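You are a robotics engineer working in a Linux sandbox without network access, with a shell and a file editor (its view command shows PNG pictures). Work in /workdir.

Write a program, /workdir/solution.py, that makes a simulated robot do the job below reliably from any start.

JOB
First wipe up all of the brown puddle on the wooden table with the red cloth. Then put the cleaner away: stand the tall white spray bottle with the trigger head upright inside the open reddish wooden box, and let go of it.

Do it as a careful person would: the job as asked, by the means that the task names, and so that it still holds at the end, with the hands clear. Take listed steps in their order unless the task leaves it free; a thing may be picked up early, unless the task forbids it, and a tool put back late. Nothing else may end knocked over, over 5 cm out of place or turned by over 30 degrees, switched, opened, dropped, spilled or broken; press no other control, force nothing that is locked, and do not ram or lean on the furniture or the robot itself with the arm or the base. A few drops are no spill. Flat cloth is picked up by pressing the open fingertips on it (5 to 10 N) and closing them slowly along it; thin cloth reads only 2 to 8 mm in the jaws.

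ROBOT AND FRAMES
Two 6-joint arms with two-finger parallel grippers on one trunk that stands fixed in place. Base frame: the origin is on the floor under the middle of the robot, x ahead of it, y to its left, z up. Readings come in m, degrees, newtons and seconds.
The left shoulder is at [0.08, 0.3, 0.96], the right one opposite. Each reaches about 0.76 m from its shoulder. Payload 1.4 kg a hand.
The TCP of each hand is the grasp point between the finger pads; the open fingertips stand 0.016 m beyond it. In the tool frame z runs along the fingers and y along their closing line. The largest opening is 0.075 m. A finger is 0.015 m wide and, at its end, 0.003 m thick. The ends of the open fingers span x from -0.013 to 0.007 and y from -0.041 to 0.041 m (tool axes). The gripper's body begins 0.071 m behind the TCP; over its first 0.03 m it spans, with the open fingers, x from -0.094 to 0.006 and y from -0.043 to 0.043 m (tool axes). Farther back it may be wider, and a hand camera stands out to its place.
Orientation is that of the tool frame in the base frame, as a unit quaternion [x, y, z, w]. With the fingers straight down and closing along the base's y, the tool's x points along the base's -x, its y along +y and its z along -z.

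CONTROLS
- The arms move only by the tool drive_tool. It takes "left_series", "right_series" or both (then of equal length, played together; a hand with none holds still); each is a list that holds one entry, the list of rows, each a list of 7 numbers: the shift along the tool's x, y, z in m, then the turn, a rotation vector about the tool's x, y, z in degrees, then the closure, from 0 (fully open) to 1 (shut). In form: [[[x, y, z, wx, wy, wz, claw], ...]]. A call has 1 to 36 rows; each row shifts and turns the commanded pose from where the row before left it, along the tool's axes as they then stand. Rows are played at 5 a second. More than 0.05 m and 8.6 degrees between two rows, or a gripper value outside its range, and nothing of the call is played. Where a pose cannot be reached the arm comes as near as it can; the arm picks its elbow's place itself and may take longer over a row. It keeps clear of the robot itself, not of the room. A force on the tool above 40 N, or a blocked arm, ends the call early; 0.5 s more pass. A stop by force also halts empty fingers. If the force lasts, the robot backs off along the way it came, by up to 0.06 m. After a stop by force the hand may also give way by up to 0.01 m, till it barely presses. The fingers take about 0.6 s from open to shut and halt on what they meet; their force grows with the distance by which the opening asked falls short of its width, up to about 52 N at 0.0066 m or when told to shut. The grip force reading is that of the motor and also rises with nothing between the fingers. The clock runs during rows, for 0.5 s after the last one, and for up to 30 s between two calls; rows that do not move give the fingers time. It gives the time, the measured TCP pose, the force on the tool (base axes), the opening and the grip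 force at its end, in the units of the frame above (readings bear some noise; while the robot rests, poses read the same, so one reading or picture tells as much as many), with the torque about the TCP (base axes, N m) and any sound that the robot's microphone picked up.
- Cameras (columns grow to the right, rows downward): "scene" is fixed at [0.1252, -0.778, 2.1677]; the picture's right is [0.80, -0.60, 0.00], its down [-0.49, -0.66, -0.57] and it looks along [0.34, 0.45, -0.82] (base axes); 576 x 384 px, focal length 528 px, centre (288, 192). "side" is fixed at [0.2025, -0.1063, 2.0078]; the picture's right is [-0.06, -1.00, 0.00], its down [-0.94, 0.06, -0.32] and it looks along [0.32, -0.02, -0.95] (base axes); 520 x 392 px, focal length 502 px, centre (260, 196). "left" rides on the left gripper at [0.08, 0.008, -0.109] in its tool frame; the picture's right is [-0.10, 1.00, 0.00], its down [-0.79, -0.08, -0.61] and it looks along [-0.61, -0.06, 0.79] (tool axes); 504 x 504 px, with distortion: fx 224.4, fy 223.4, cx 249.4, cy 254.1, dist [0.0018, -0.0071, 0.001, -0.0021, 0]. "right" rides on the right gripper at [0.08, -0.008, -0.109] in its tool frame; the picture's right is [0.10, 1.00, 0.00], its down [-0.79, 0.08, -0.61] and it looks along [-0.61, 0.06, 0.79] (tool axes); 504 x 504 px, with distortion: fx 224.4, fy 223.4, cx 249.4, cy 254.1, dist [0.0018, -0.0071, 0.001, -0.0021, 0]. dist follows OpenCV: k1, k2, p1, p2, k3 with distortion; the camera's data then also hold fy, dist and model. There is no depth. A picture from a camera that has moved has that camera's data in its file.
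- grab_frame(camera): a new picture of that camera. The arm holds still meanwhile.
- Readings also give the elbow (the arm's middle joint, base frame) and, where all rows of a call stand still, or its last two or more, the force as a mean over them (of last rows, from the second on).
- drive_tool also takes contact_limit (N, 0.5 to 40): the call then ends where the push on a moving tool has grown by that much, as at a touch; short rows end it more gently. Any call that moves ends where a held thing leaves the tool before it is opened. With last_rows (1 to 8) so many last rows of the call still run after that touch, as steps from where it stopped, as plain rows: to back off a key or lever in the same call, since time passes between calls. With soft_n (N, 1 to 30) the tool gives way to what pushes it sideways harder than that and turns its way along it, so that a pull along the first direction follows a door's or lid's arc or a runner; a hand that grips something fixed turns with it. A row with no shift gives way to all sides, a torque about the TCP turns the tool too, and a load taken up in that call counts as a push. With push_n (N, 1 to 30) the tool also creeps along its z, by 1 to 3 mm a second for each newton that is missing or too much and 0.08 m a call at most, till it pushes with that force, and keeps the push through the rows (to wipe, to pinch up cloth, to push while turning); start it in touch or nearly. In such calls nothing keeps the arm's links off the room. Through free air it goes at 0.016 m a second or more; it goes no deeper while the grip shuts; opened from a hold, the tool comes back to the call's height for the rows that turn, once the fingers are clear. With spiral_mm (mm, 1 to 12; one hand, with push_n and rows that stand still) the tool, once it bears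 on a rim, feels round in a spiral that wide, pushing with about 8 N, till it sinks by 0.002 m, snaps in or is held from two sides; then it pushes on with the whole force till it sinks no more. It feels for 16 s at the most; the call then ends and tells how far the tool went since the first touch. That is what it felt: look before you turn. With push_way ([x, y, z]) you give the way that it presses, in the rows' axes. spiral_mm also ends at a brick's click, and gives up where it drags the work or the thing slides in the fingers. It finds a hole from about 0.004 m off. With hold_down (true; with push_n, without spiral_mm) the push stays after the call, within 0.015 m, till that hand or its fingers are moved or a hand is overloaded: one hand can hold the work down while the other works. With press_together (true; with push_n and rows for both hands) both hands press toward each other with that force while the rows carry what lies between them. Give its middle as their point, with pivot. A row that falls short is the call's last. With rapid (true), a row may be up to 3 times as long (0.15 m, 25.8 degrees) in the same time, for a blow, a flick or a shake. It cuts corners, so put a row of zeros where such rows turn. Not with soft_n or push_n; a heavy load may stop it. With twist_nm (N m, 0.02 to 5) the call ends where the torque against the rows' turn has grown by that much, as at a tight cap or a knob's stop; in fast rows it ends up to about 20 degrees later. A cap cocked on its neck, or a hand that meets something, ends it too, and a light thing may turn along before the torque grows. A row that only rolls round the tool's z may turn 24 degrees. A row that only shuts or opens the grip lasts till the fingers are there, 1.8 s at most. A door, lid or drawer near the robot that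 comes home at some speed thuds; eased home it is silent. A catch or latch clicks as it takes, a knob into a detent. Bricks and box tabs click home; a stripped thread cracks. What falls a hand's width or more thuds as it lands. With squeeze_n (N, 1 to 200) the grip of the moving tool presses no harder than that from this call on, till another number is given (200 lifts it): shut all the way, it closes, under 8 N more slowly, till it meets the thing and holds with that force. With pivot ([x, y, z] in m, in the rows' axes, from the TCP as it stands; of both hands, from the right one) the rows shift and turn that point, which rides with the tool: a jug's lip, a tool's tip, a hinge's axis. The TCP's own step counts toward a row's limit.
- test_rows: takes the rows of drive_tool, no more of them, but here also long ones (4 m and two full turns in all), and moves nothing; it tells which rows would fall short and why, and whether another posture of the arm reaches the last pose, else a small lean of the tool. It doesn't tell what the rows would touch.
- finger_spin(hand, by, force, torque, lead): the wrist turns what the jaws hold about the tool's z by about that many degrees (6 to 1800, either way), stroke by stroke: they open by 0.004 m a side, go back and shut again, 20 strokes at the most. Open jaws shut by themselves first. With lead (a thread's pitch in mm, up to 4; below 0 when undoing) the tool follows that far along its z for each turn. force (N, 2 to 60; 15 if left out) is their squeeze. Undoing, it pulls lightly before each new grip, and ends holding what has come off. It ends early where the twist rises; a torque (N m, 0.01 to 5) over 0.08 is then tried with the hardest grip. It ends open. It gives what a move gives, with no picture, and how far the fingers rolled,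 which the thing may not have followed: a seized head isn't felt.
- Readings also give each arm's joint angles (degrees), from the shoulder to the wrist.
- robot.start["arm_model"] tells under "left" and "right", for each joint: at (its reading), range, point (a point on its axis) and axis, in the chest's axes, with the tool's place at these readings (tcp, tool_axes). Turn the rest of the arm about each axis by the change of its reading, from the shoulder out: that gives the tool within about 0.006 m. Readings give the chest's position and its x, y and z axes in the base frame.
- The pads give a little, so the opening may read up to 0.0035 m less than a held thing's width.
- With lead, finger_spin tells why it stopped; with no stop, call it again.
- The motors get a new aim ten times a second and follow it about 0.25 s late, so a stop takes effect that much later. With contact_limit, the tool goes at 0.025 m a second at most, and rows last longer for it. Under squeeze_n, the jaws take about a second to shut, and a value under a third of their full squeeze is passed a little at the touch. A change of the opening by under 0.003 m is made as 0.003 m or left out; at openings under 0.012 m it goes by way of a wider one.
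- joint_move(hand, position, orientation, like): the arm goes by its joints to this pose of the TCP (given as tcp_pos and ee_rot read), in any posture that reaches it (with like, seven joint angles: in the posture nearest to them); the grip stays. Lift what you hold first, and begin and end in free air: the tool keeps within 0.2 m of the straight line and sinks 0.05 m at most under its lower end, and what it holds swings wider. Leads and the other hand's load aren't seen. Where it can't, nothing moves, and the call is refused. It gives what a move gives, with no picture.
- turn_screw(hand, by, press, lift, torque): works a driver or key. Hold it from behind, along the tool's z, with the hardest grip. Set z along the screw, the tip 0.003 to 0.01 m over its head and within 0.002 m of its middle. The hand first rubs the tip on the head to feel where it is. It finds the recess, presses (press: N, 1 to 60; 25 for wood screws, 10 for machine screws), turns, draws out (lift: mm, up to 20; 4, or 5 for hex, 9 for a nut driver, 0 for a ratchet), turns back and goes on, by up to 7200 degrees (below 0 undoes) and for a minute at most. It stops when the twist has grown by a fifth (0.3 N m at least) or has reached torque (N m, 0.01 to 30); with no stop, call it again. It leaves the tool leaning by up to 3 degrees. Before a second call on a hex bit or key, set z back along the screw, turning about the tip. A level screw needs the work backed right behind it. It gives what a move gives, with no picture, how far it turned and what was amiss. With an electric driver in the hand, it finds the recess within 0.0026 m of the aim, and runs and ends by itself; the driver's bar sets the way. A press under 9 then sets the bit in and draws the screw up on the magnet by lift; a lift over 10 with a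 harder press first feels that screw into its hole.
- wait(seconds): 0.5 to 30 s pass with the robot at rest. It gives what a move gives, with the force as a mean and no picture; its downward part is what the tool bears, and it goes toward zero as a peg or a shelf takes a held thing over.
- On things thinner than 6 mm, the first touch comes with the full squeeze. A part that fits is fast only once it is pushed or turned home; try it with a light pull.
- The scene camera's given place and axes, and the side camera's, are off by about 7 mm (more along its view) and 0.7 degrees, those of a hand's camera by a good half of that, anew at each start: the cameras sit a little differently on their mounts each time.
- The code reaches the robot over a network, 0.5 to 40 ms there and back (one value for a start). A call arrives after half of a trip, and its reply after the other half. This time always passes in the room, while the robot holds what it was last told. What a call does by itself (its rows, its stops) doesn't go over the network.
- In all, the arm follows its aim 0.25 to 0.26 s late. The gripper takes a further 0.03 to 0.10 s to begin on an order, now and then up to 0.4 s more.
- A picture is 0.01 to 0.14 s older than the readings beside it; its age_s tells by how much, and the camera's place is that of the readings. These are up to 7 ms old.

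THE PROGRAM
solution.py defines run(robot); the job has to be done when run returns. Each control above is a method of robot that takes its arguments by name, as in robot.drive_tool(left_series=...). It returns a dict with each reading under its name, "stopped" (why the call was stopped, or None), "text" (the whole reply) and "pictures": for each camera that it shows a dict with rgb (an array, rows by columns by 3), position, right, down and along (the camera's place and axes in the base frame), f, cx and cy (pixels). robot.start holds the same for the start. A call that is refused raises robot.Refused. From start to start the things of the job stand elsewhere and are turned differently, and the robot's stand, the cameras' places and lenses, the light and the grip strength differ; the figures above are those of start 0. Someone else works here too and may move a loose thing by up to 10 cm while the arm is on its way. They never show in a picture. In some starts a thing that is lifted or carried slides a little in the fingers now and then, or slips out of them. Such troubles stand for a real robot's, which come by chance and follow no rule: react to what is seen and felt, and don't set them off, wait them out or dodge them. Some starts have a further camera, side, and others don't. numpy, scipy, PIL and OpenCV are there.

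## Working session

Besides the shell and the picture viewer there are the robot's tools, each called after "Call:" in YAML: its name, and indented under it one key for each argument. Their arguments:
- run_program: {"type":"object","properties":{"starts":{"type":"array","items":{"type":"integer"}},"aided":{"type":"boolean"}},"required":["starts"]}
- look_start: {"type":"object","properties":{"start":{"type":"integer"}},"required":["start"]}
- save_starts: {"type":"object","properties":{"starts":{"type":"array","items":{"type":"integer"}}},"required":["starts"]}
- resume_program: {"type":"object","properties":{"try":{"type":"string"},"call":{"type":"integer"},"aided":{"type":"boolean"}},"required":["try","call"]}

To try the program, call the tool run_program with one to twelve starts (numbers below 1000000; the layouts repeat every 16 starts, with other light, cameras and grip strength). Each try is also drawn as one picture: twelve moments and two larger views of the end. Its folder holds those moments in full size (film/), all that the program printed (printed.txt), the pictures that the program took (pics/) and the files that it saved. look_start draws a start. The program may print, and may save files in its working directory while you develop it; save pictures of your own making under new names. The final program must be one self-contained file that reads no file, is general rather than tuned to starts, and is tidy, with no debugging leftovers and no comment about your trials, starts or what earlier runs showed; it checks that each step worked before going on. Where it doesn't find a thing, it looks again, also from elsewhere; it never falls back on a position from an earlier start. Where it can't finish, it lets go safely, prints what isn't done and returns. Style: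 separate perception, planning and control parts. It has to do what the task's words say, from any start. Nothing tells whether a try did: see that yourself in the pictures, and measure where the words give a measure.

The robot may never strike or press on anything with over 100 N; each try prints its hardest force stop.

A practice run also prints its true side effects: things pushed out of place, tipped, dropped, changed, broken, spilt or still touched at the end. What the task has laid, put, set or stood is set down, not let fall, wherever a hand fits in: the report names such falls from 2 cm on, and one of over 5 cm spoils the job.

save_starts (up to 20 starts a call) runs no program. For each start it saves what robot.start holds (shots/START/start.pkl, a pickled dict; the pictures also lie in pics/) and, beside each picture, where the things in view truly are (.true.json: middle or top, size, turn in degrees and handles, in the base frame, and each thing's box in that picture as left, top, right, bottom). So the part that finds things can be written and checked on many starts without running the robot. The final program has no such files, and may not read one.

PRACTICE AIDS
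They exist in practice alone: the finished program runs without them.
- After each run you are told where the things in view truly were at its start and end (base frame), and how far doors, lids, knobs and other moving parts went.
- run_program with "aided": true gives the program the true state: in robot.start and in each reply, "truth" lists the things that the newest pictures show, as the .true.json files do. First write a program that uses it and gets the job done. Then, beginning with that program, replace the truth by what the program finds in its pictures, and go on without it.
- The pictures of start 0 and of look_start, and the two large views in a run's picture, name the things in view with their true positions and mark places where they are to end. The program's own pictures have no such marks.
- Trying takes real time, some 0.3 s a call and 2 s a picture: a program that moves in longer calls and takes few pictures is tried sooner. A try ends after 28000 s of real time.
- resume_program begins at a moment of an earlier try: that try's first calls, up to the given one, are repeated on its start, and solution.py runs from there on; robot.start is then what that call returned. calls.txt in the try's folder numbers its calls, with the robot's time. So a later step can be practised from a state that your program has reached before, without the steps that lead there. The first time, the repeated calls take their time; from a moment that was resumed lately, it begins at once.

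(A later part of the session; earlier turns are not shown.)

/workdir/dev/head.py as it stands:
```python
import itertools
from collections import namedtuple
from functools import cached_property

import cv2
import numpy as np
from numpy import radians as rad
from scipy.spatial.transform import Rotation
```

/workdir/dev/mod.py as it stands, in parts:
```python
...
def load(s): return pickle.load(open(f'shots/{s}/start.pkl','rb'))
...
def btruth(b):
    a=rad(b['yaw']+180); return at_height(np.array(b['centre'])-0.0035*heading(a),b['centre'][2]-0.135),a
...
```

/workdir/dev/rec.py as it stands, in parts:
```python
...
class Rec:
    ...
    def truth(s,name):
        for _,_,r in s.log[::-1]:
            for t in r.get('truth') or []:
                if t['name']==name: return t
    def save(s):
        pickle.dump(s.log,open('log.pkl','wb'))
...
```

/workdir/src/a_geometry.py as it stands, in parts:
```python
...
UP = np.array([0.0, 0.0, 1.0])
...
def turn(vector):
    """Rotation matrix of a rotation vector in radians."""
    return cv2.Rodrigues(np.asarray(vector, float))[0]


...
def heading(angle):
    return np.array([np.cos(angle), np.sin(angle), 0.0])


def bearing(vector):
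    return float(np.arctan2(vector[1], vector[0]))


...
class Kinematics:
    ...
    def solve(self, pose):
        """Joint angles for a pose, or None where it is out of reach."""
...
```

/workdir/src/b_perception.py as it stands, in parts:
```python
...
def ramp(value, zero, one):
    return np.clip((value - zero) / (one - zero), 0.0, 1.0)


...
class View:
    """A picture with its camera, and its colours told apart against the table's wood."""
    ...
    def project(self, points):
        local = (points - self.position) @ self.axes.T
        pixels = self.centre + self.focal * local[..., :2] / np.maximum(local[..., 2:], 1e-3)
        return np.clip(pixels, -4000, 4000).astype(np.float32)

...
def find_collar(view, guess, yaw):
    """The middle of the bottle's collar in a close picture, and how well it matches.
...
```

```bash
cd /workdir && cat dev/rec.py dev/mod.py dev/e10.py dev/tneck.py dev/cues.py dev/sheet.py
```

```text
# ---- development only: records every call
import pickle
class Rec:
    def __init__(s,robot):
        s.r=robot; s.start=robot.start; s.Refused=robot.Refused; s.log=[('start',{},robot.start)]
    def __getattr__(s,name):
        def f(**k):
            r=getattr(s.r,name)(**k); s.log.append((name,k,r))
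            if name!='grab_frame':
                h=k.get('hand') or ('left' if 'left_series' in k else 'right'); R=Rotation.from_quat(r[h+'_ee_rot']).as_matrix()
                x=[l for l in r['text'].split('\n') if not l.startswith(('left_','right_','chest','time','left joints','right joints'))]
                dbg(f"#{len(s.log)-1} t={r['time']} {name[:5]} {h} n={len(k.get(h+'_series',[[]])[0])}",r[h+'_tcp_pos'],'az %.1f tilt %.1f'%(np.degrees(bearing(R[:,2])),np.degrees(np.arccos(-R[2,2]))),'F',r[h+'_wrist_force'],'w',r[h+'_grip_width'],*x)
            else: dbg(f"#{len(s.log)-1} look",k['camera'])
            return r
        return f
    def truth(s,name):
        for _,_,r in s.log[::-1]:
            for t in r.get('truth') or []:
                if t['name']==name: return t
    def save(s):
        pickle.dump(s.log,open('log.pkl','wb'))
def dbg(*a):
    with open('dbg.txt','a') as f: print(*a,file=f)
np.set_printoptions(precision=3,suppress=True,linewidth=170)
import glob,sys,pickle,json
for f in ['dev/head.py']+sorted(glob.glob('src/[ab]_*.py')): exec(open(f).read())
from PIL import Image
np.set_printoptions(precision=3,suppress=True,linewidth=170)
def load(s): return pickle.load(open(f'shots/{s}/start.pkl','rb'))
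def truth(s):
    out={}
    for f in glob.glob(f'shots/{s%16}/pics/*.true.json'): out.update({t['name']:t for t in json.load(open(f))['things']})
    return out
def btruth(b):
    a=rad(b['yaw']+180); return at_height(np.array(b['centre'])-0.0035*heading(a),b['centre'][2]-0.135),a
def overlay(view,shape,p,R,img=None,col=(255,0,255)):
    img=view.rgb.copy() if img is None else img; m=shape.draw(view,p,R)
    e=(cv2.morphologyEx(m,cv2.MORPH_GRADIENT,np.ones((2,2),np.uint8))>0); img[e]=col; return img
def links(st,r=None):
    out=[]
    for h in ('left','right'):
        k=Kinematics(st,h); P=k.chain(rad(np.array((r or st)[h+'_joint angles'])[k.real]))[2]; out+=[P[1:3],P[2:4]]
    return out
def run(robot):
    robot=Rec(robot)
    try: run2(robot)
    finally: robot.save()
def run2(robot):
    L,R=Arm(robot,'left'),Arm(robot,'right')
    grab=lambda c:robot.grab_frame(camera=c)
    b=robot.truth('spray bottle'); a=rad(b['yaw']+180); foot=at_height(np.array(b['centre'])-0.0035*heading(a),0.88)
    cl=np.array(robot.truth('solvent cloth')['centre']); pud=cl+[0,0.195,0]
    rest=lambda A:Pose(at_height(A.kinematics.shoulder+0.25*heading(0),1.02),0,rad(20))
    L.jump(rest(L)); R.jump(rest(R)); grab('scene'); grab('left'); grab('right')
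    k=L.kinematics; az=k.outward(pud)
    L.move(Pose(at_height(pud-0.12*heading(az),1.04),az,rad(42),rad(85))); grab('left')
    p=k.within(0.645,cl); az=k.outward(p)
    L.move(Pose(at_height(p-0.05*heading(az),0.98),az,rad(44))); grab('left'); grab('side'); grab('scene')
    L.move(rest(L))
    k=R.kinematics; az0=k.outward(foot)
    az=min([a+i*np.pi/2 for i in range(4)],key=lambda x:abs(wrap(x-az0))); az=az0+np.clip(wrap(az-az0),-rad(38),rad(38))
    R.grip(0.05 if abs(np.sin(a-az))>0.5 else 0.075,2)
    g=Pose(foot+0.193*UP,az,rad(90))
    for d in (0.16,0.12,0.08,0.05):
        R.move(shifted(g,-d*heading(az)),pace=BRISK if d>0.15 else SLOW); grab('right')
    grab('side'); grab('scene')
exec(open('dev/mod.py').read())
src=open('src/b_perception.py').read().replace('    return state[:3]\n','    global STATE; STATE=state\n    return state[:3]\n'); exec(src)
rows=[]; rng=np.random.default_rng(0)
for s in (4,7,10,15):
    log=pickle.load(open(f'runs/008_start{s}/log.pkl','rb')); row=[]; last=log[0]; n=0
    p,a=btruth(truth(s)['spray bottle']); c0=p+COLLAR_HEIGHT*UP
    for r in log[1:]:
        if 'right_tcp_pos' in r: last=r
        if 'right' in (r.get('pictures') or {}) and n<4:
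            n+=1; v=View(r['pictures']['right']); R=Rotation.from_quat(last['right_ee_rot']).as_matrix(); tcp=np.array(last['right_tcp_pos'])
            res=[]
            for k in range(8):
                g=c0+(k>0)*np.r_[rng.normal(0,0.015,2),0]; yaw=a+(k>0)*rng.normal(0,rad(6))
                c,m=find_collar(v,g,yaw); res.append(R.T@(c-c0))
                if k==0:
                    L=turn([*STATE[3:],0]); row.append(cv2.resize(overlay(v,BOTTLE,c-L@UP*COLLAR_HEIGHT,L@turn(a*UP))[40:340,100:400],None,fx=1.5,fy=1.5)); m0=m; lean=np.degrees(STATE[3:])
            res=np.array(res)*1000
            print(s,n,'standoff %.3f'%((c0-tcp)@R[:,2]),'err tool mm',res[0].round(1),'spread',np.abs(res-res[0]).max(0).round(1),'match %.2f'%m0,'lean',lean.round(1))
    rows.append(np.hstack(row))
Image.fromarray(np.vstack(rows)).save('v/a.png')
exec(open('dev/mod.py').read())
def cue_img(v):
    c=v.colours; col=dict(wood=(90,80,50),cloth=(255,0,0),puddle=(255,255,0),box=(255,120,0),white=(255,255,255),grey=(0,0,110),teal=(0,255,200))
    return np.clip(sum(c[k][...,None]*np.float32(x) for k,x in col.items()),0,255).astype(np.uint8)
if __name__=='__main__':
    rows=[]
    for a in sys.argv[1:]:
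        s,cn=a.split(':'); v=View(load(int(s))['pictures'][cn]); 
        im=np.hstack([cv2.resize(x,(450,300),interpolation=cv2.INTER_AREA) for x in (v.rgb,cue_img(v))]); rows.append(im)
    if len(rows)%2: rows.append(rows[0]*0)
    Image.fromarray(np.vstack([np.hstack(rows[i:i+2]) for i in range(0,len(rows),2)])).save('v/a.png')
import sys,glob,numpy as np,cv2
from PIL import Image
def sheet(files,out,cols=3,scale=1):
    ims=[np.array(Image.open(f).convert('RGB')) for f in files]
    H=max(i.shape[0] for i in ims);W=max(i.shape[1] for i in ims)
    rows=(len(ims)+cols-1)//cols
    S=np.zeros((rows*H,cols*W,3),np.uint8)
    for k,(i,f) in enumerate(zip(ims,files)):
        i=i.copy(); cv2.putText(i,f.split('/')[-1][:-4],(4,16),0,0.5,(0,255,255),1)
        S[k//cols*H:k//cols*H+i.shape[0],k%cols*W:k%cols*W+i.shape[1]]=i
    if scale!=1: S=cv2.resize(S,None,fx=scale,fy=scale,interpolation=cv2.INTER_AREA)
    Image.fromarray(S).save(out)
if __name__=='__main__':
    import argparse
    a=argparse.ArgumentParser(); a.add_argument('f',nargs='+'); a.add_argument('-c',type=int,default=3); a.add_argument('-s',type=float,default=1); a.add_argument('-o',default='v/s.png')
    a=a.parse_args(); sheet(a.f,a.o,a.c,a.s)
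```

```bash
cd /workdir && ls runs/014_start0 runs/014_start0/pics && cat runs/014_start0/dbg.txt && python dev/sheet.py -c 4 -s 0.7 runs/014_start0/pics/*.png
```

```text
runs/014_start0:
calls.txt
dbg.txt
film
film.png
log.pkl
pics
printed.txt
solution.py

runs/014_start0/pics:
000_left.json
000_left.png
000_right.json
000_right.png
000_scene.json
000_scene.png
000_side.json
000_side.png
003_scene.json
003_scene.png
004_left.json
004_left.png
005_right.json
005_right.png
007_left.json
007_left.png
010_left.json
010_left.png
011_side.json
011_side.png
012_scene.json
012_scene.png
017_right.json
017_right.png
019_right.json
019_right.png
021_right.json
021_right.png
023_right.json
023_right.png
024_side.json
024_side.png
025_scene.json
025_scene.png
#1 t=1.2 joint left n=0 [0.3113, 0.3002, 1.0198] az 0.3 tilt 19.9 F [2.5, 0.0, 3.8] w 0.075
#2 t=2.1 joint right n=0 [0.31, -0.3012, 1.0193] az -0.4 tilt 20.1 F [-1.8, -0.1, -1.3] w 0.075
#3 look scene
#4 look left
#5 look right
#6 t=5.8 drive left n=15 [0.5607, 0.2244, 1.0405] az -8.5 tilt 41.6 F [1.5, 0.1, -0.3] w 0.075
#7 look left
#8 t=9.4 drive left n=15 [0.6008, 0.0505, 0.9855] az -24.4 tilt 44.8 F [-11.0, 4.9, -4.0] w 0.075
#9 look left
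#10 look side
#11 look scene
#12 t=12.5 drive left n=13 [0.3136, 0.2998, 1.0205] az 1.0 tilt 20.3 F [0.8, -0.7, 0.8] w 0.075
#13 t=14.1 drive right n=4 [0.3099, -0.3008, 1.0195] az -0.3 tilt 20.1 F [1.0, -0.9, 0.4] w 0.05
#14 t=17.2 drive right n=12 [0.4569, -0.2248, 1.0767] az 62.7 tilt 90.1 F [-0.8, 1.7, 2.5] w 0.05
#15 look right
#16 t=18.7 drive right n=5 [0.4715, -0.1905, 1.0729] az 62.9 tilt 90.1 F [-5.7, -0.3, 0.5] w 0.05
#17 look right
#18 t=20.4 drive right n=6 [0.491, -0.155, 1.0733] az 62.9 tilt 90.1 F [-4.8, -0.3, -0.7] w 0.05
#19 look right
#20 t=21.8 drive right n=4 [0.5042, -0.1285, 1.0755] az 62.9 tilt 90.3 F [-4.9, -0.3, -0.5] w 0.05
#21 look right
#22 look side
#23 look scene
```

View /workdir/v/s.png

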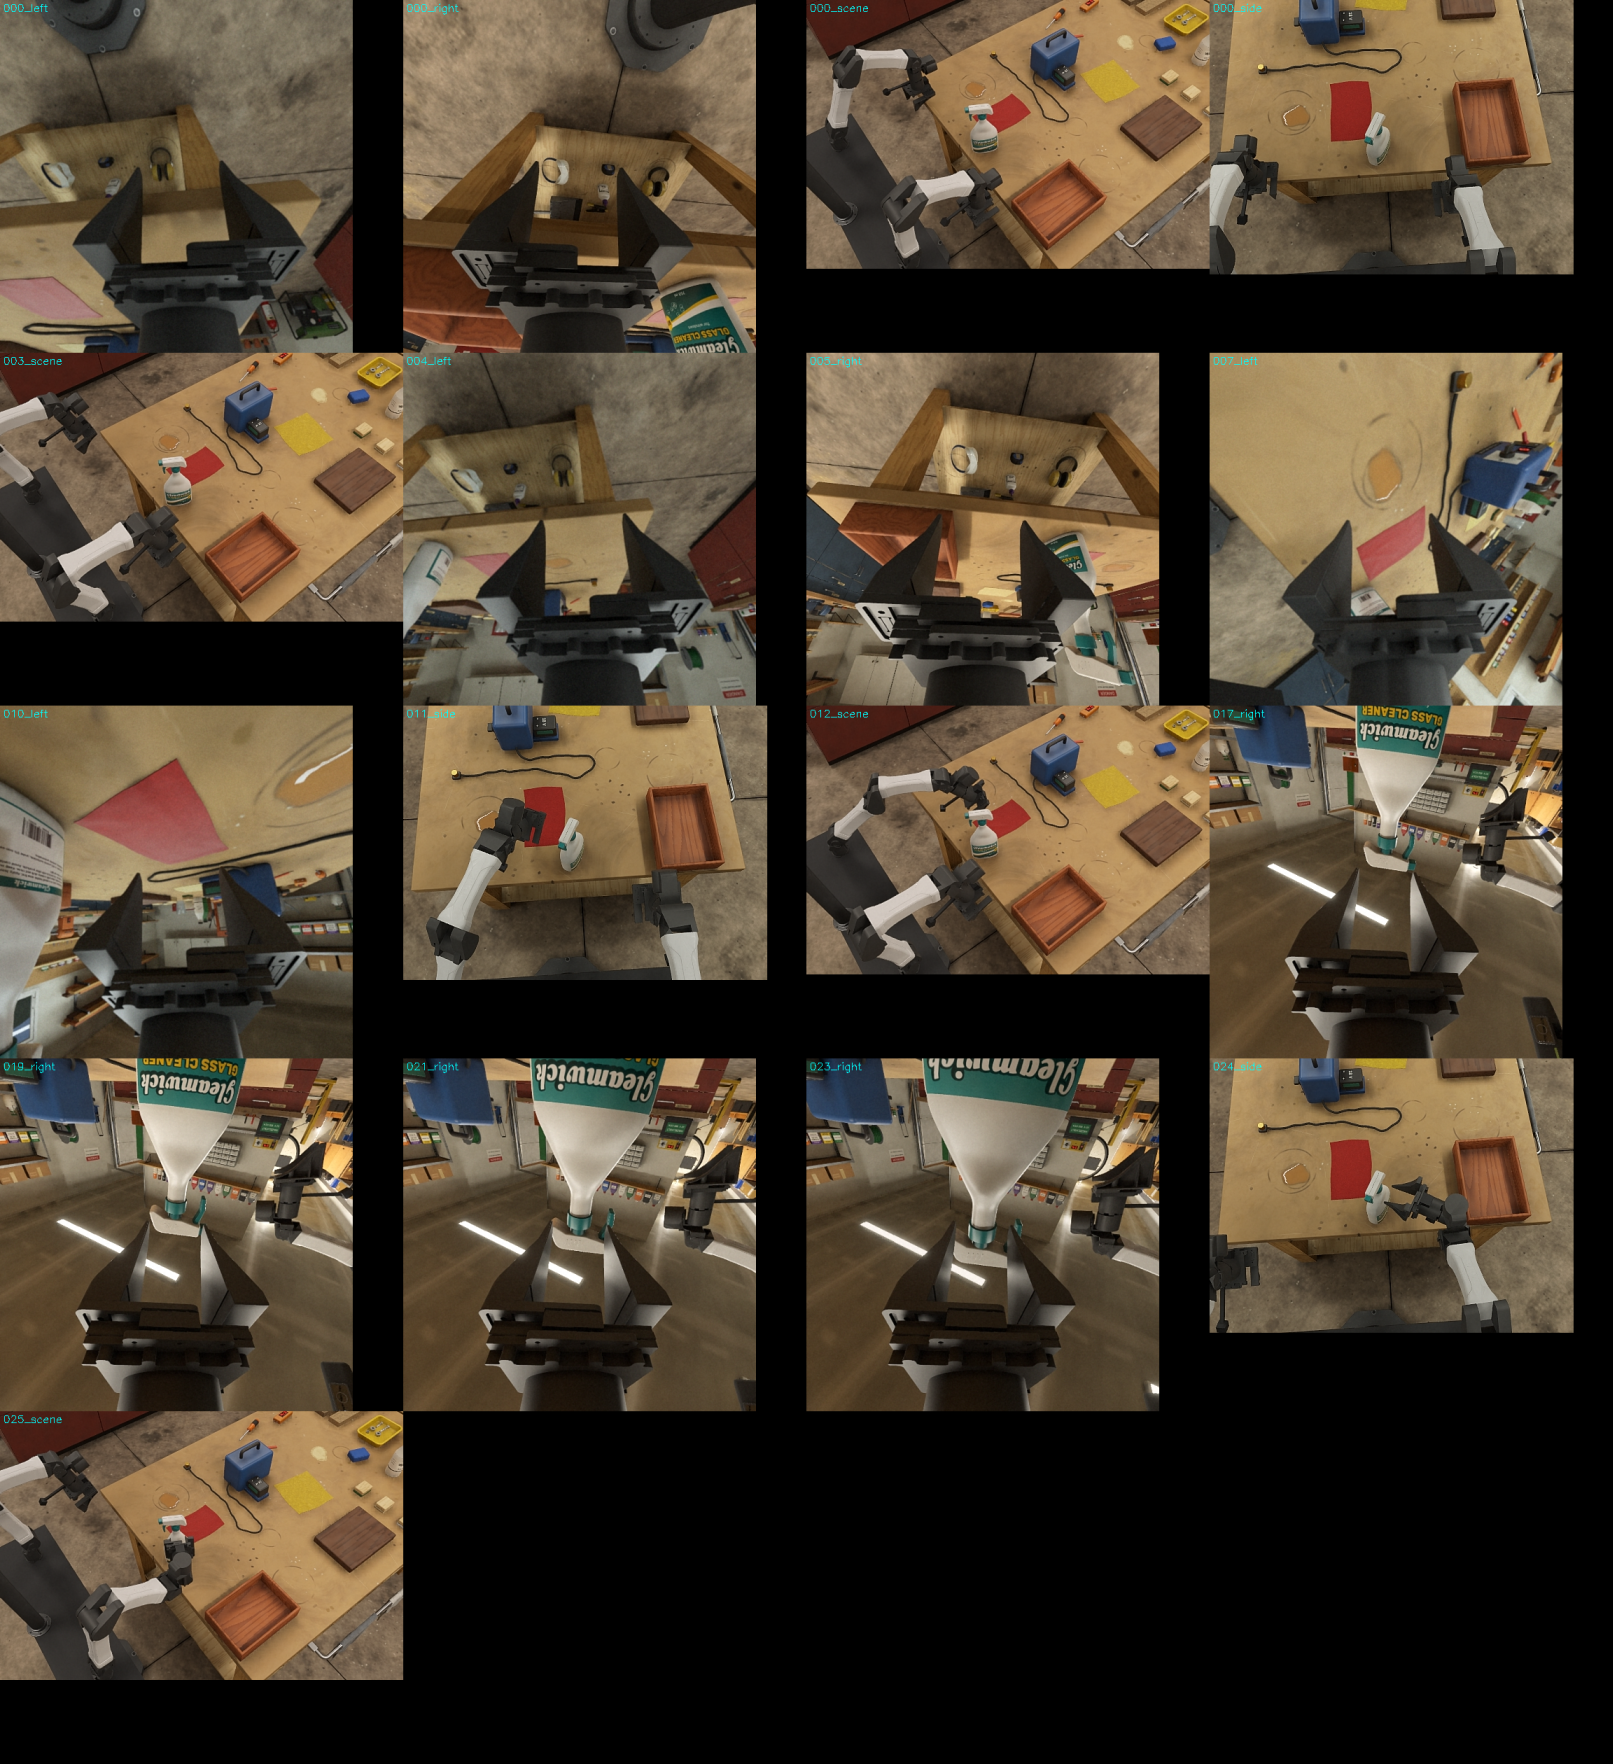

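```bash
cd /workdir && cat > dev/data.py <<'EOF'
exec(open('dev/mod.py').read())
def shots(run):
    """(camera, picture, readings) for every grab in a Rec log"""
    log=pickle.load(open(f'{run}/log.pkl','rb')); last=log[0][2]; out=[]
    for name,k,r in log[1:]:
        if name=='grab_frame': out.append((k['camera'],r['pictures'][k['camera']],last))
        else: last=r
    return log[0][2],out
S14=(0,1,2,3,5,6,8,11,12,13,14)
EOF
cat > /tmp/a.py <<'EOF'
exec(open('dev/data.py').read())
rows=[]
for s in S14:
    st,sh=shots(f'runs/014_start{s}'); R=[p for c,p,r in sh if c=='right'][1:]
    rows.append([View(p).rgb[0:320,110:390] for p in (R[0],R[3])])
rows.append([rows[0][0]*0]*2)
Image.fromarray(np.vstack([np.hstack(sum(rows[i:i+3],[])) for i in range(0,12,3)])).save('v/a.png')
EOF
python /tmp/a.py
```

```text
(no output)
```

View /workdir/v/a.png

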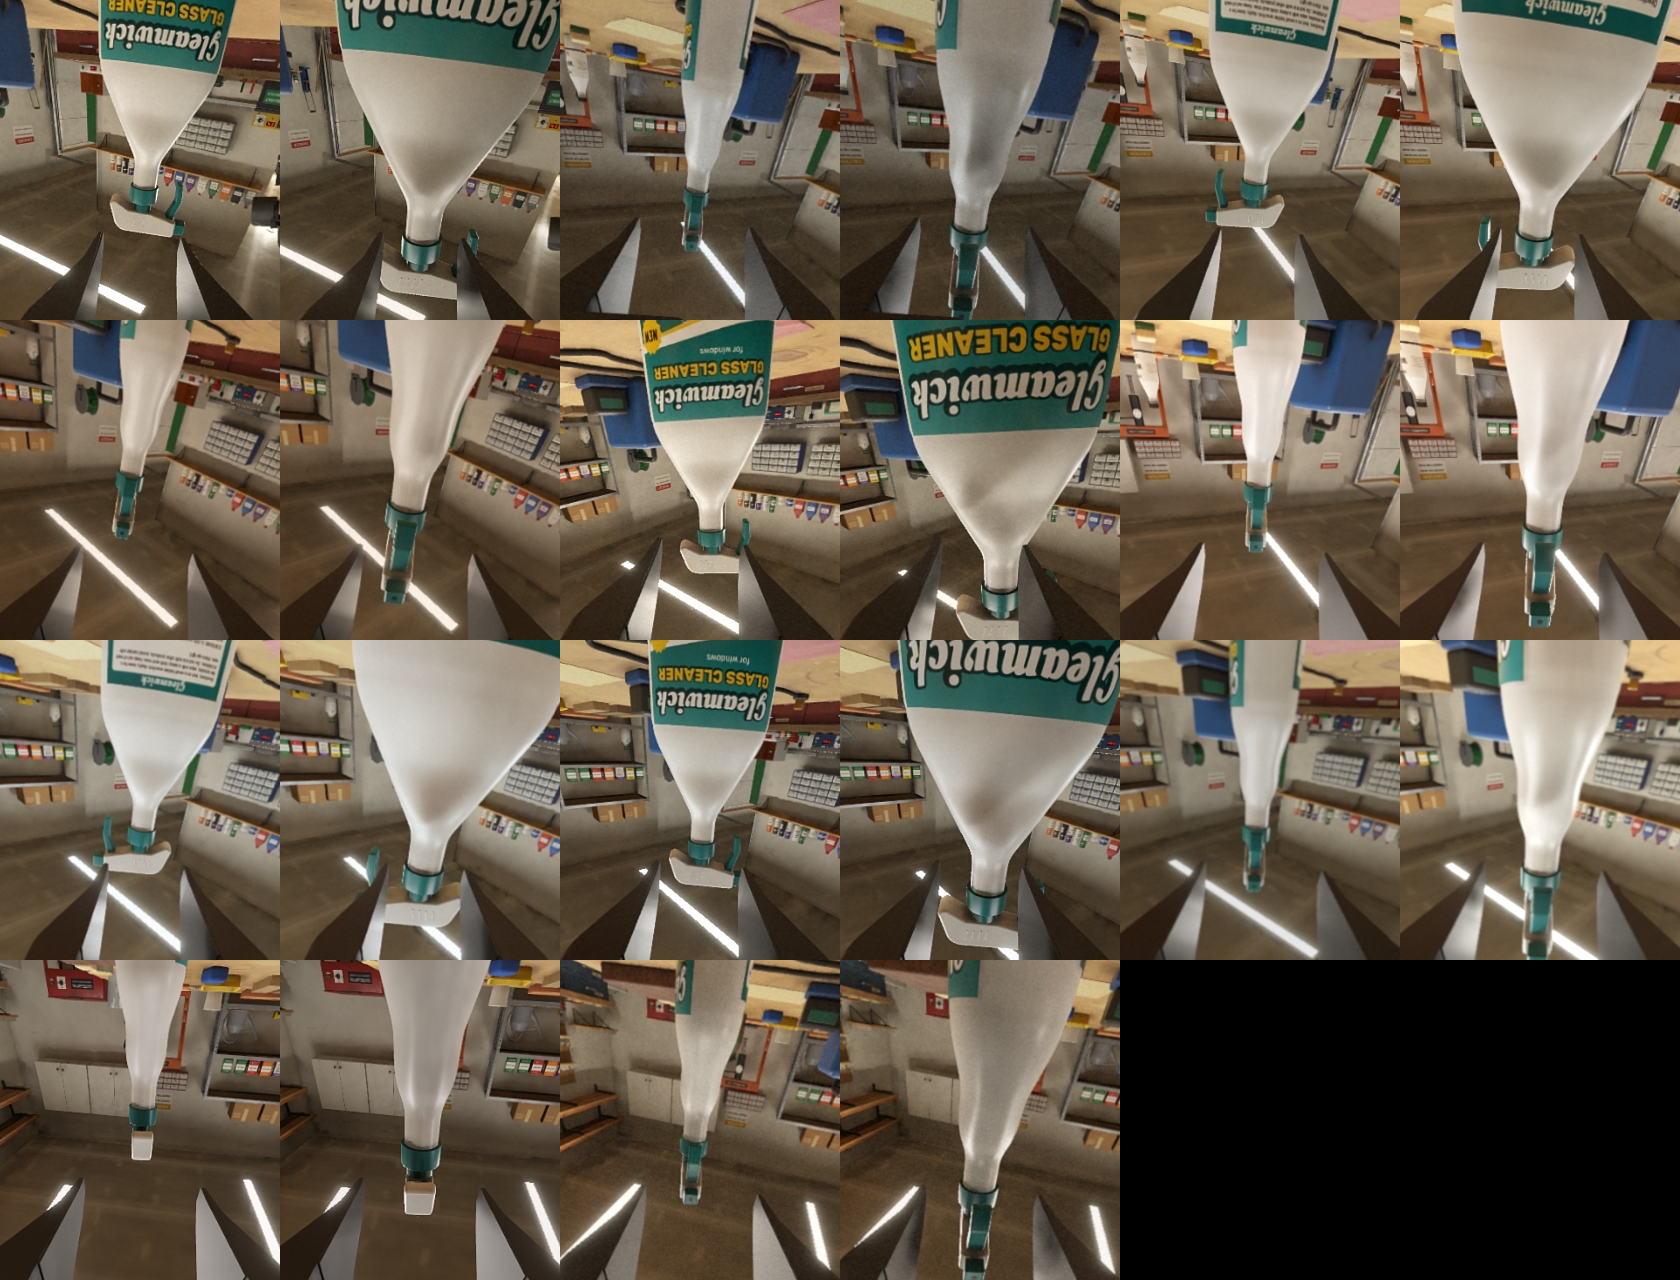

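```bash
cd /workdir && cat > dev/shapefit.py <<'EOF'
exec(open('dev/data.py').read())
from scipy.optimize import least_squares
from scipy.sparse import lil_matrix
ZK=np.array([0.05,0.09,0.11,0.125,0.14,0.155,0.17,0.18,0.19,0.21])
A0=np.array([52,52,52,49,42,33,23,16.5,13.5,13.5])/1e3; B0=np.array([29,29,29,28,25,22,19,16,13.5,13.5])/1e3; N0=np.array([3,3,3,3,2.8,2.6,2.3,2,2,2.])
X0=np.zeros(10)
sh0=np.r_[A0,B0,N0/100,X0,0.017,0.228]
def surf(sh,z,th,part):
    a,b,n,x0=[np.interp(z,ZK,sh[i*10:i*10+10]) for i in range(4)]; n=n*100
    c,s=np.cos(th),np.sin(th); r=(np.abs(c)**n+np.abs(s)**n)**(-1/n)
    P=np.stack([x0+a*r*c,b*r*s,z+0*th],-1)
    C=np.stack([sh[40]*c+0*z,sh[40]*s+0*z,0.21+(z-0.21)/0.018*(sh[41]-0.21)+0*th],-1)
    return np.where(np.asarray(part)[...,None]>0,C,P)-[0,0,0.219]
TH=np.linspace(0,2*np.pi,121)
def contour(sh,cam):
    out=[]
    for part,Z in ((0,np.arange(0.05,0.2085,0.002)),(1,np.arange(0.212,0.2265,0.001))):
        z,th=np.meshgrid(Z,TH,indexing='ij'); P=surf(sh,z,th,part+0*z); N=np.cross(np.gradient(P,axis=1),np.gradient(P,axis=0)); d=((P-cam)*N).sum(-1)
        for i,j in zip(*np.nonzero(d[:,:-1]*d[:,1:]<0)):
            f=d[i,j]/(d[i,j]-d[i,j+1]); n=N[i,j]*(1-f)+N[i,j+1]*f; out.append((Z[i],TH[j]+f*(TH[1]),part,*n/np.linalg.norm(n)))
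    a0=bearing(cam)
    for t in np.linspace(-0.7,0.7,15):
        P=surf(sh,np.array(0.21),np.array(a0+t),np.array(1)); n=np.cross(P-cam,heading(a0+t+np.pi/2)); out.append((0.21,a0+t,1,*n/np.linalg.norm(n)))
    return np.array(out)
def match(v,sh,pose,reach):
    R=turn([pose[3],pose[4],0])@turn(pose[5]*UP); c=contour(sh,(v.position-pose[:3])@R)
    P=surf(sh,c[:,0],c[:,1],c[:,2])@R.T+pose[:3]; px=v.project(P).astype(float); n=(c[:,3:]@R.T@v.axes.T)[:,:2]; n/=np.linalg.norm(n,axis=1)[:,None]
    keep=(px.min(1)>reach+3)&(px.max(1)<500-reach); c,px,n=c[keep],px[keep],n[keep]
    off=np.arange(-reach,reach+.1,0.25); ac=np.float32(px[:,None]+off[:,None]*n[:,None])
    sl=np.linalg.norm(np.gradient(cv2.remap(v.pic,ac,None,cv2.INTER_CUBIC),axis=1),axis=2)*4
    k=(sl*np.exp(-0.5*(off/reach)**2)).argmax(1); w=ramp(sl[np.arange(len(k)),k],0.3,1.5)
    return c,px+off[k][:,None]*n,n,w
def res(v,sh,pose,m):
    c,e,n,w=m; R=turn([pose[3],pose[4],0])@turn(pose[5]*UP); P=surf(sh,c[:,0],c[:,1],c[:,2])@R.T+pose[:3]
    l=(P-v.position)@v.axes.T; px=v.centre+v.focal*l[:,:2]/l[:,2:]
    return ((px-e)*n).sum(1)*np.sqrt(w)
def pics():
    out=[]
    for s in S14:
        st,sh=shots(f'runs/014_start{s}'); p,a=btruth(truth(s)['spray bottle'])
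        for i,(pic,r) in enumerate([(p_,r) for c,p_,r in sh if c=='right'][1:]):
            v=View(pic); v.pic=cv2.GaussianBlur(np.sqrt(v.rgb.astype(np.float32)),(0,0),0.7); v.s=s; v.i=i; v.true=np.r_[p+0.219*UP,0,0,a]; v.r=r; out.append(v)
    return out
def fitpose(v,sh,pose,reaches):
    for reach in reaches:
        m=match(v,sh,pose,reach)
        pose=least_squares(lambda p:np.r_[res(v,sh,p,m),(p-v.true)/[0.05,0.05,0.05,rad(1),rad(1),rad(1)]],pose,loss='cauchy',f_scale=0.35*reach,x_scale=[1,1,1,10,10,10],max_nfev=8).x
    return pose
if __name__=='__main__':
    V=pics(); sh=sh0.copy(); poses=[]
    for v in V:
        if v.i==0:
            c,_=find_collar(v,v.true[:3],v.true[5]); p=np.r_[c,v.true[3:]]
        p=fitpose(v,sh,p,(10,8,6,4)); poses.append(p)
    for it,reach in enumerate((8,6,5,4,4,3,3,3)):
        M=[match(v,sh,p,reach) for v,p in zip(V,poses)]; n=len(V)
        def F(x):
            s=x[:42]; P=x[42:].reshape(n,6); r=[res(v,s,p,m) for v,p,m in zip(V,P,M)]
            pri=[(p-v.true)/[0.05,0.05,0.05,rad(2),rad(2),rad(2)] for v,p in zip(V,P)]
            rel=[(P[k]-P[k-1])/[0.001,0.001,0.001,rad(.3),rad(.3),rad(.3)] for k in range(n) if V[k].i>0]
            return np.concatenate(r),np.concatenate(pri+rel+[(s-sh0)/np.r_[[0.0002],[0.004]*9,[0.0002],[0.004]*9,[0.004]*7,[1e-4]*3,[0.002]*8,[1e-5]*2,0.002,0.002]])
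        x=np.r_[sh,np.ravel(poses)]
        for _ in range(2):
            r,q=F(x); w=1/np.sqrt(1+(r/(0.3*reach))**2); J=np.zeros((len(r)+len(q),len(x)))
            for k in range(42):
                d=np.zeros(len(x)); d[k]=1e-5; r2,q2=F(x+d); J[:,k]=np.r_[(r2-r)*w,q2-q]/1e-5
            for k in range(len(x)-42):
                d=np.zeros(len(x)); d[42+k]=1e-5; r2,q2=F(x+d); J[:,42+k]=np.r_[(r2-r)*w,q2-q]/1e-5
            x=x-np.linalg.solve(J.T@J,J.T@np.r_[r*w,q])
        sh=x[:42]; poses=list(x[42:].reshape(n,6)); print(it,np.median(np.abs(r)),np.percentile(np.abs(r),90),flush=True)
    print(np.c_[ZK,sh[:40].reshape(4,10).T]*1000,sh[40:]*1000)
    for v,p in zip(V,poses):
        R=Rotation.from_quat(v.r['right_ee_rot']).as_matrix(); print(v.s,v.i,((p-v.true)[:3]@R*1000).round(1),np.degrees(p-v.true)[3:].round(1))
    pickle.dump((sh,poses),open('/tmp/shape.pkl','wb'))
    ims=[]
    for v,p in zip(V,poses):
        if v.i==3:
            c=match(v,sh,p,1)[0]; R=turn([p[3],p[4],0])@turn(p[5]*UP); px=v.project(surf(sh,c[:,0],c[:,1],c[:,2])@R.T+p[:3]); im=cv2.resize(v.rgb,None,fx=1.5,fy=1.5)
            for u in (px+.5)*1.5-.5: cv2.circle(im,(int(round(u[0])),int(round(u[1]))),1,(255,0,255),-1)
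            ims.append(im[:480,165:585])
    ims.append(ims[0]*0); Image.fromarray(np.vstack([np.hstack(ims[i:i+4]) for i in (0,4,8)])).save('v/a.png')
EOF
time python dev/shapefit.py
```

```text
0 1.4022434520020894 7.926112640786279
1 0.5975225225790524 2.349601184578658
2 0.49602666104731763 2.037665193241213
3 0.4339180783329457 1.82846400188731
4 0.39965872346838677 1.7752732496990489
5 0.32224700978862825 1.3573091388852383
6 0.287737526381729 1.344217344210417
7 0.2763487405342818 1.3042788166824963
[[ 50.     51.702  28.931  17.223   2.21 ]
 [ 90.     46.85   28.498  25.199  -1.211]
 [110.     50.849  28.363  23.208  -0.532]
 [125.     45.459  25.632  25.464  -0.538]
 [140.     37.558  20.785  24.715  -0.388]
 [155.     29.865  19.595  20.215  -0.29 ]
 [170.     21.644  19.303  20.654  -0.176]
 [180.     16.007  15.994  20.003  -0.181]
 [190.     12.95   13.091  19.989  -0.   ]
 [210.     13.007  12.98   19.994  -0.001]] [ 15.466 227.385]
0 0 [  4.7   6.9 -22.2] [ 0.4 -0.1  0.2]
0 1 [  5.3   6.8 -20.6] [ 0.7 -0.1  0.2]
0 2 [  4.1   6.5 -18.7] [ 1.1 -0.5  0.2]
0 3 [  3.6   6.1 -16.6] [ 1.6 -0.7  0.2]
1 0 [ 2.5 -5.1 -0.9] [ 3.4 -0.3 -0. ]
1 1 [ 2.9 -7.1 -0.6] [ 3.3 -0.5 -0. ]
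1 2 [ 3.1 -6.2 -0.1] [ 3.2 -0.6 -0. ]
1 3 [ 4.  -5.5  0.5] [ 3.2 -0.7 -0. ]
2 0 [  6.3  -4.9 -10.2] [ 1.7 -0.7 -0.1]
2 1 [  6.6  -3.2 -10. ] [ 1.7 -0.7 -0.1]
2 2 [  6.8  -2.3 -10. ] [ 1.7 -0.6 -0. ]
2 3 [ 7.9 -2.3 -9.6] [ 1.6 -0.4 -0. ]
3 0 [ 41.8 -15.7   7.1] [ 2.2  6.6 -1.2]
3 1 [ 40.  -14.7   6.1] [ 2.2  6.7 -1.2]
3 2 [ 37.  -13.8   5.8] [ 2.   6.7 -1.2]
3 3 [ 35.1 -13.    5.8] [ 1.9  6.7 -1.2]
5 0 [  99.    -6.9 -100. ] [-5.8 -6.3 -0. ]
5 1 [100.4  -4.5 -99.9] [-5.8 -6.3 -0. ]
5 2 [ 100.2    1.  -101.3] [-5.7 -6.3 -0. ]
5 3 [ 100.4    1.1 -101. ] [-5.7 -6.3 -0. ]
6 0 [24.8 -2.6 -6.1] [-1.4 -0.4 -0.3]
6 1 [23.9 -0.5 -6.2] [-1.4 -0.6 -0.3]
6 2 [22.6  0.6 -5.9] [-1.5 -0.7 -0.2]
6 3 [22.2  1.4 -5.7] [-1.6 -0.7 -0.3]
8 0 [  4.5   6.7 -16.1] [ 2.7 -0.3  0.2]
8 1 [  5.3   7.7 -15.8] [ 2.7 -0.2  0.2]
8 2 [  5.8   6.2 -15.6] [ 2.9 -0.   0.3]
8 3 [  6.1   5.4 -14.8] [3.  0.  0.3]
11 0 [ -2.7   6.  -32.3] [ 0.2 -3.2 -0.8]
11 1 [ -1.7   7.4 -30.5] [ 0.6 -3.3 -0.8]
11 2 [ -1.1   8.3 -28.1] [ 1.1 -3.5 -0.8]
11 3 [ -0.5   8.5 -25.2] [ 1.4 -3.8 -0.9]
12 0 [  6.4  -0.4 -15.2] [-0.5 -2.   0.5]
12 1 [  7.5   1.8 -14. ] [-0.1 -1.8  0.5]
12 2 [  7.7   2.7 -12.4] [ 0.1 -1.9  0.6]
12 3 [  7.8   3.5 -11. ] [ 0.3 -1.8  0.6]
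13 0 [37.  -0.   6.5] [-2.5 -0.4  0. ]
13 1 [36.1 -1.6  6.2] [-2.5 -0.4  0. ]
13 2 [34.3 -0.9  6.3] [-2.3 -0.4 -0. ]
13 3 [33.2 -0.1  6.6] [-2.1 -0.4 -0. ]
14 0 [  9.5  -5.7 -11.6] [ 1.4 -1.2 -0.7]
14 1 [ 10.2  -4.8 -10.8] [ 1.3 -1.2 -0.7]
14 2 [10.3 -3.7 -9.8] [ 1.5 -1.3 -0.7]
14 3 [10.5 -2.6 -8.8] [ 1.6 -1.3 -0.8]
real	0m22.488s
user	0m24.038s
sys	0m0.412s
```

View /workdir/v/a.png

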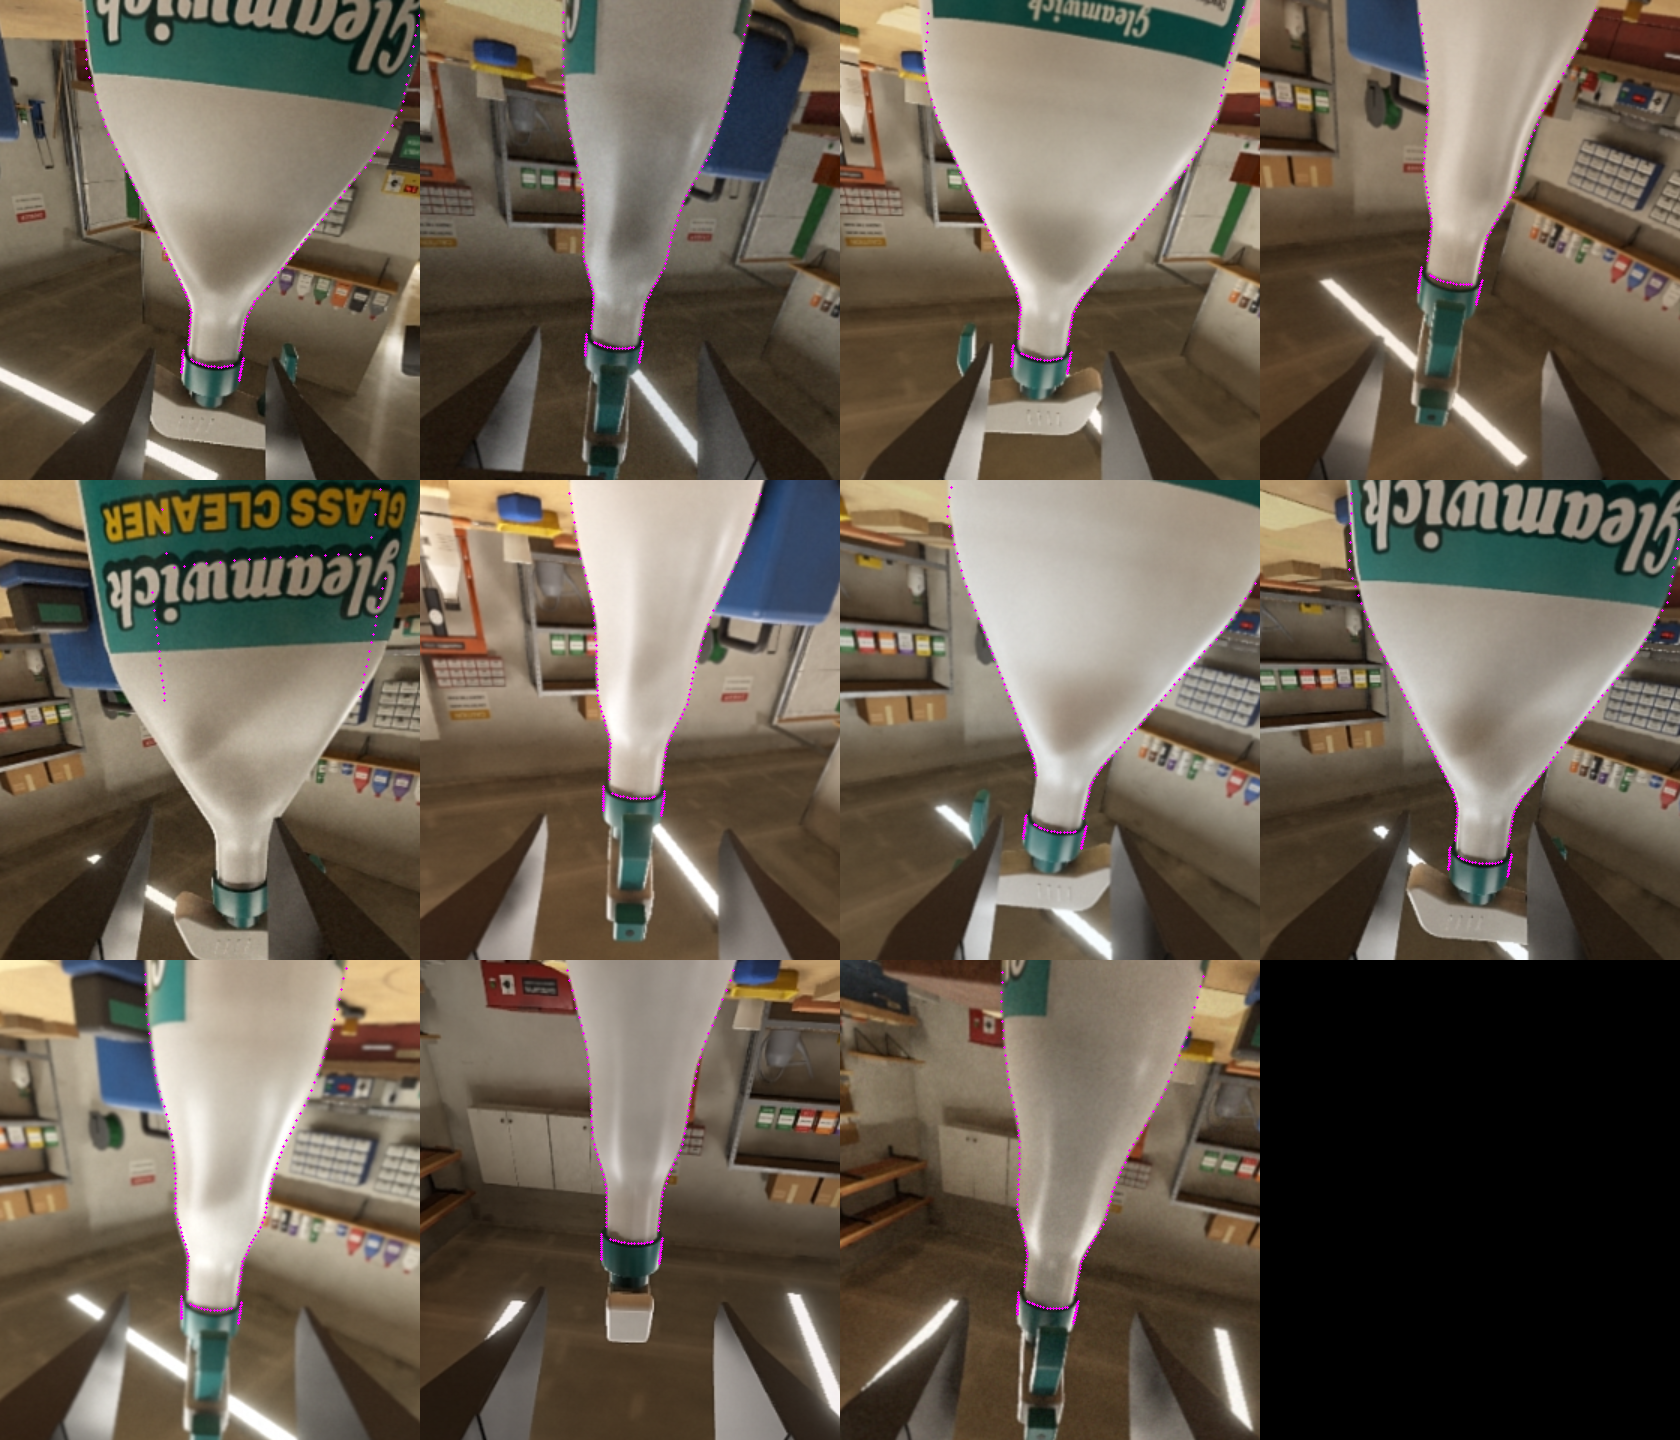

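```bash
cd /workdir && python - <<'EOF'
exec(open('dev/mod.py').read())
print(truth(0)['spray bottle'])
EOF
sed -i 's/c,_=find_collar(v,v.true\[:3\],v.true\[5\]); p=np.r_\[c,v.true\[3:\]\]/c,_=find_collar(v,v.true[:3],v.true[5]); p=np.r_[c if v.s!=5 else v.onto(np.array([[261.,219]]),v.true[:3],heading(bearing(v.true[:3]-v.position)))[0],v.true[3:]]/' dev/shapefit.py
sed -i 's/np.r_\[\[0.0002\],\[0.004\]\*9,\[0.0002\],\[0.004\]\*9/np.r_[[0.004],[0.004]*9,[0.004],[0.004]*9/; s#rel=\[(P\[k\]-P\[k-1\])/\[0.001,0.001,0.001#rel=[(P[k]-P[k-1])/[0.0007,0.0007,0.0007#; s#pri=\[(p-v.true)/\[0.05,0.05,0.05,rad(2)#pri=[(p-v.true)/[0.02,0.02,0.02,rad(2)#' dev/shapefit.py; python dev/shapefit.py | tail -56
```

```text
{'name': 'spray bottle', 'centre': [0.527, -0.082, 1.015], 'size': [0.111, 0.058, 0.27], 'yaw': -26.0, 'tilt': 0, 'foot_top_z': [0.88, 1.15]}
6 0.3427597417712477 1.5261866606509904
7 0.29571918355189186 1.490852719636679
[[ 50.     48.757  24.873  30.495   2.166]
 [ 90.     46.045  26.174  25.833  -1.915]
 [110.     51.216  28.344  21.313  -0.558]
 [125.     45.272  25.684  23.736  -0.593]
 [140.     37.12   20.912  23.566  -0.323]
 [155.     29.575  19.359  17.046  -0.188]
 [170.     21.221  19.19   18.287  -0.132]
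 [180.     15.357  15.931  19.993  -0.043]
 [190.     12.799  12.887  19.983   0.001]
 [210.     13.033  12.74   19.998   0.002]] [ 15.281 227.993]
0 0 [  1.5   6.9 -19. ] [ 2.3 -0.8  0.2]
0 1 [  2.3   6.8 -18.6] [ 2.4 -0.9  0.2]
0 2 [  1.7   6.5 -18.6] [ 2.6 -1.1  0.2]
0 3 [  2.1   6.  -18. ] [ 2.9 -1.2  0.2]
1 0 [ 4.  -5.3 -4.4] [ 3.3  0.1 -0.7]
1 1 [ 4.5 -7.  -4. ] [ 3.1 -0.3 -0.7]
1 2 [ 4.8 -6.1 -3.5] [ 3.  -0.5 -0.7]
1 3 [ 5.7 -5.5 -2.6] [ 3.1 -0.7 -0.7]
2 0 [  6.6  -4.8 -12.5] [ 1.6 -0.5  0.5]
2 1 [  7.   -3.2 -12.2] [ 1.6 -0.6  0.5]
2 2 [  7.1  -2.3 -11.8] [ 1.7 -0.7  0.5]
2 3 [  7.3  -2.3 -11.4] [ 1.8 -0.8  0.5]
3 0 [ 42.5 -15.7   3.2] [ 2.2  6.8 -1.2]
3 1 [ 40.9 -14.6   2.3] [ 2.1  6.8 -1.1]
3 2 [ 38.3 -13.7   2. ] [ 1.9  6.9 -1.1]
3 3 [ 36.8 -13.    2. ] [ 1.9  7.  -1.1]
5 0 [-31.2  16.5 -38.2] [-2.4  3.8  0.8]
5 1 [-28.4  18.1 -37.2] [-2.4  3.6  0.8]
5 2 [-25.5  17.7 -34.9] [-2.4  3.1  0.8]
5 3 [-23.2  18.2 -33.4] [-2.1  3.6  0.9]
6 0 [25.9 -2.6 -9.6] [-1.6 -0.2 -0.2]
6 1 [25.1 -0.6 -9.7] [-1.5 -0.3 -0.2]
6 2 [24.2  0.4 -9.4] [-1.6 -0.4 -0.2]
6 3 [23.9  1.2 -9. ] [-1.7 -0.4 -0.2]
8 0 [  4.8   6.5 -18.7] [ 2.8 -0.4  0.5]
8 1 [  5.4   7.4 -18.1] [ 3.  -0.4  0.5]
8 2 [  5.5   6.1 -17.5] [ 3.3 -0.5  0.5]
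8 3 [  5.6   5.2 -17. ] [ 3.6 -0.5  0.5]
11 0 [ -4.4   6.3 -31.5] [ 0.4 -3.6  0.3]
11 1 [ -3.4   7.5 -30.1] [ 0.9 -3.8  0.3]
11 2 [ -2.3   8.4 -28.2] [ 1.5 -4.2  0.3]
11 3 [ -1.5   8.3 -27. ] [ 2.1 -4.4  0.3]
12 0 [  8.8  -0.3 -19.5] [-1.  -1.8  0.7]
12 1 [  9.7   1.7 -18.4] [-0.5 -1.6  0.7]
12 2 [ 10.    2.5 -17. ] [-0.1 -1.6  0.7]
12 3 [ 10.    3.2 -15.8] [ 0.3 -1.6  0.7]
13 0 [37.6 -0.1  3.6] [-2.4 -0.3  0.3]
13 1 [36.8 -1.7  3.4] [-2.5 -0.3  0.2]
13 2 [35.2 -1.   3.4] [-2.3 -0.2  0.2]
13 3 [34.3 -0.3  3.6] [-2.1 -0.2  0.2]
14 0 [ 10.6  -5.8 -13.8] [ 1.6 -1.  -0.5]
14 1 [ 11.3  -4.9 -13.2] [ 1.6 -1.  -0.6]
14 2 [ 11.7  -3.8 -12.6] [ 1.7 -0.9 -0.6]
14 3 [ 12.3  -2.8 -11.7] [ 1.8 -0.9 -0.6]
```

```bash
cd /workdir && sed -e 's/N0=np.array(\[3,3,3,3,2.8,2.6,2.3,2,2,2.\])/N0=np.full(10,2.)/' -e 's/\[0.004\]\*7,\[1e-4\]\*3,\[0.002\]\*8,\[1e-5\]\*2/[1e-6]*10,[1e-6]*10/' -e 's/np.arange(0.05,0.2085,0.002)/np.arange(0.11,0.2085,0.002)/' -e 's/ZK=np.array(\[0.05,0.09,0.11,0.125,0.14,0.155,0.17,0.18,0.19,0.21\])/ZK=np.array([0.09,0.11,0.12,0.13,0.145,0.16,0.172,0.18,0.187,0.21])/' -e 's/A0=np.array(\[52,52,52,49,42,33,23,16.5,13.5,13.5\])/A0=np.array([52,52,49,44,35,27,20,16,13,13])/; s/B0=np.array(\[29,29,29,28,25,22,19,16,13.5,13.5\])/B0=np.array([29,29,27,24,20,19,19,16,13,13])/' dev/shapefit.py > dev/shapefit2.py && python dev/shapefit2.py | sed -n '8,18p;19~4p'
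```

```text
7 0.26266794031623 0.9894375927146847
[[ 90.     52.     29.     20.      0.   ]
 [110.     51.97   28.798  20.     -0.   ]
 [120.     48.138  27.343  20.     -0.   ]
 [130.     42.679  24.363  20.      0.   ]
 [145.     34.682  20.152  20.      0.   ]
 [160.     26.426  20.22   20.      0.   ]
 [172.     19.695  18.922  20.     -0.   ]
 [180.     15.553  16.064  20.     -0.   ]
 [187.     13.668  13.609  20.      0.   ]
 [210.     13.653  13.157  20.      0.   ]] [ 15.934 227.93 ]
0 0 [-2.   7.5 -9.8] [ 1.8 -0.9 -0.2]
1 0 [ 0.8 -4.9  4.3] [ 3.   0.2 -0.6]
2 0 [ 2.5 -4.8 -1.3] [ 1.8 -0.1  0.5]
3 0 [ 40.3 -15.8  12.8] [ 2.1  6.9 -1.8]
5 0 [-23.3  18.3 -14.6] [-10.4   0.3   1.6]
6 0 [23.5 -2.3 -1.4] [-1.6 -0.2 -0.8]
8 0 [  1.8   6.7 -10.7] [2.9 0.2 0.2]
11 0 [-10.2   6.8 -19.6] [ 0.7 -3.9 -0.6]
12 0 [ 4.7 -0.3 -9.9] [-0.6 -1.8 -0.3]
13 0 [36.2  0.1 11.3] [-2.4  0.3 -0.1]
14 0 [ 8.  -5.7 -5.4] [ 1.8 -0.3 -1.3]
```

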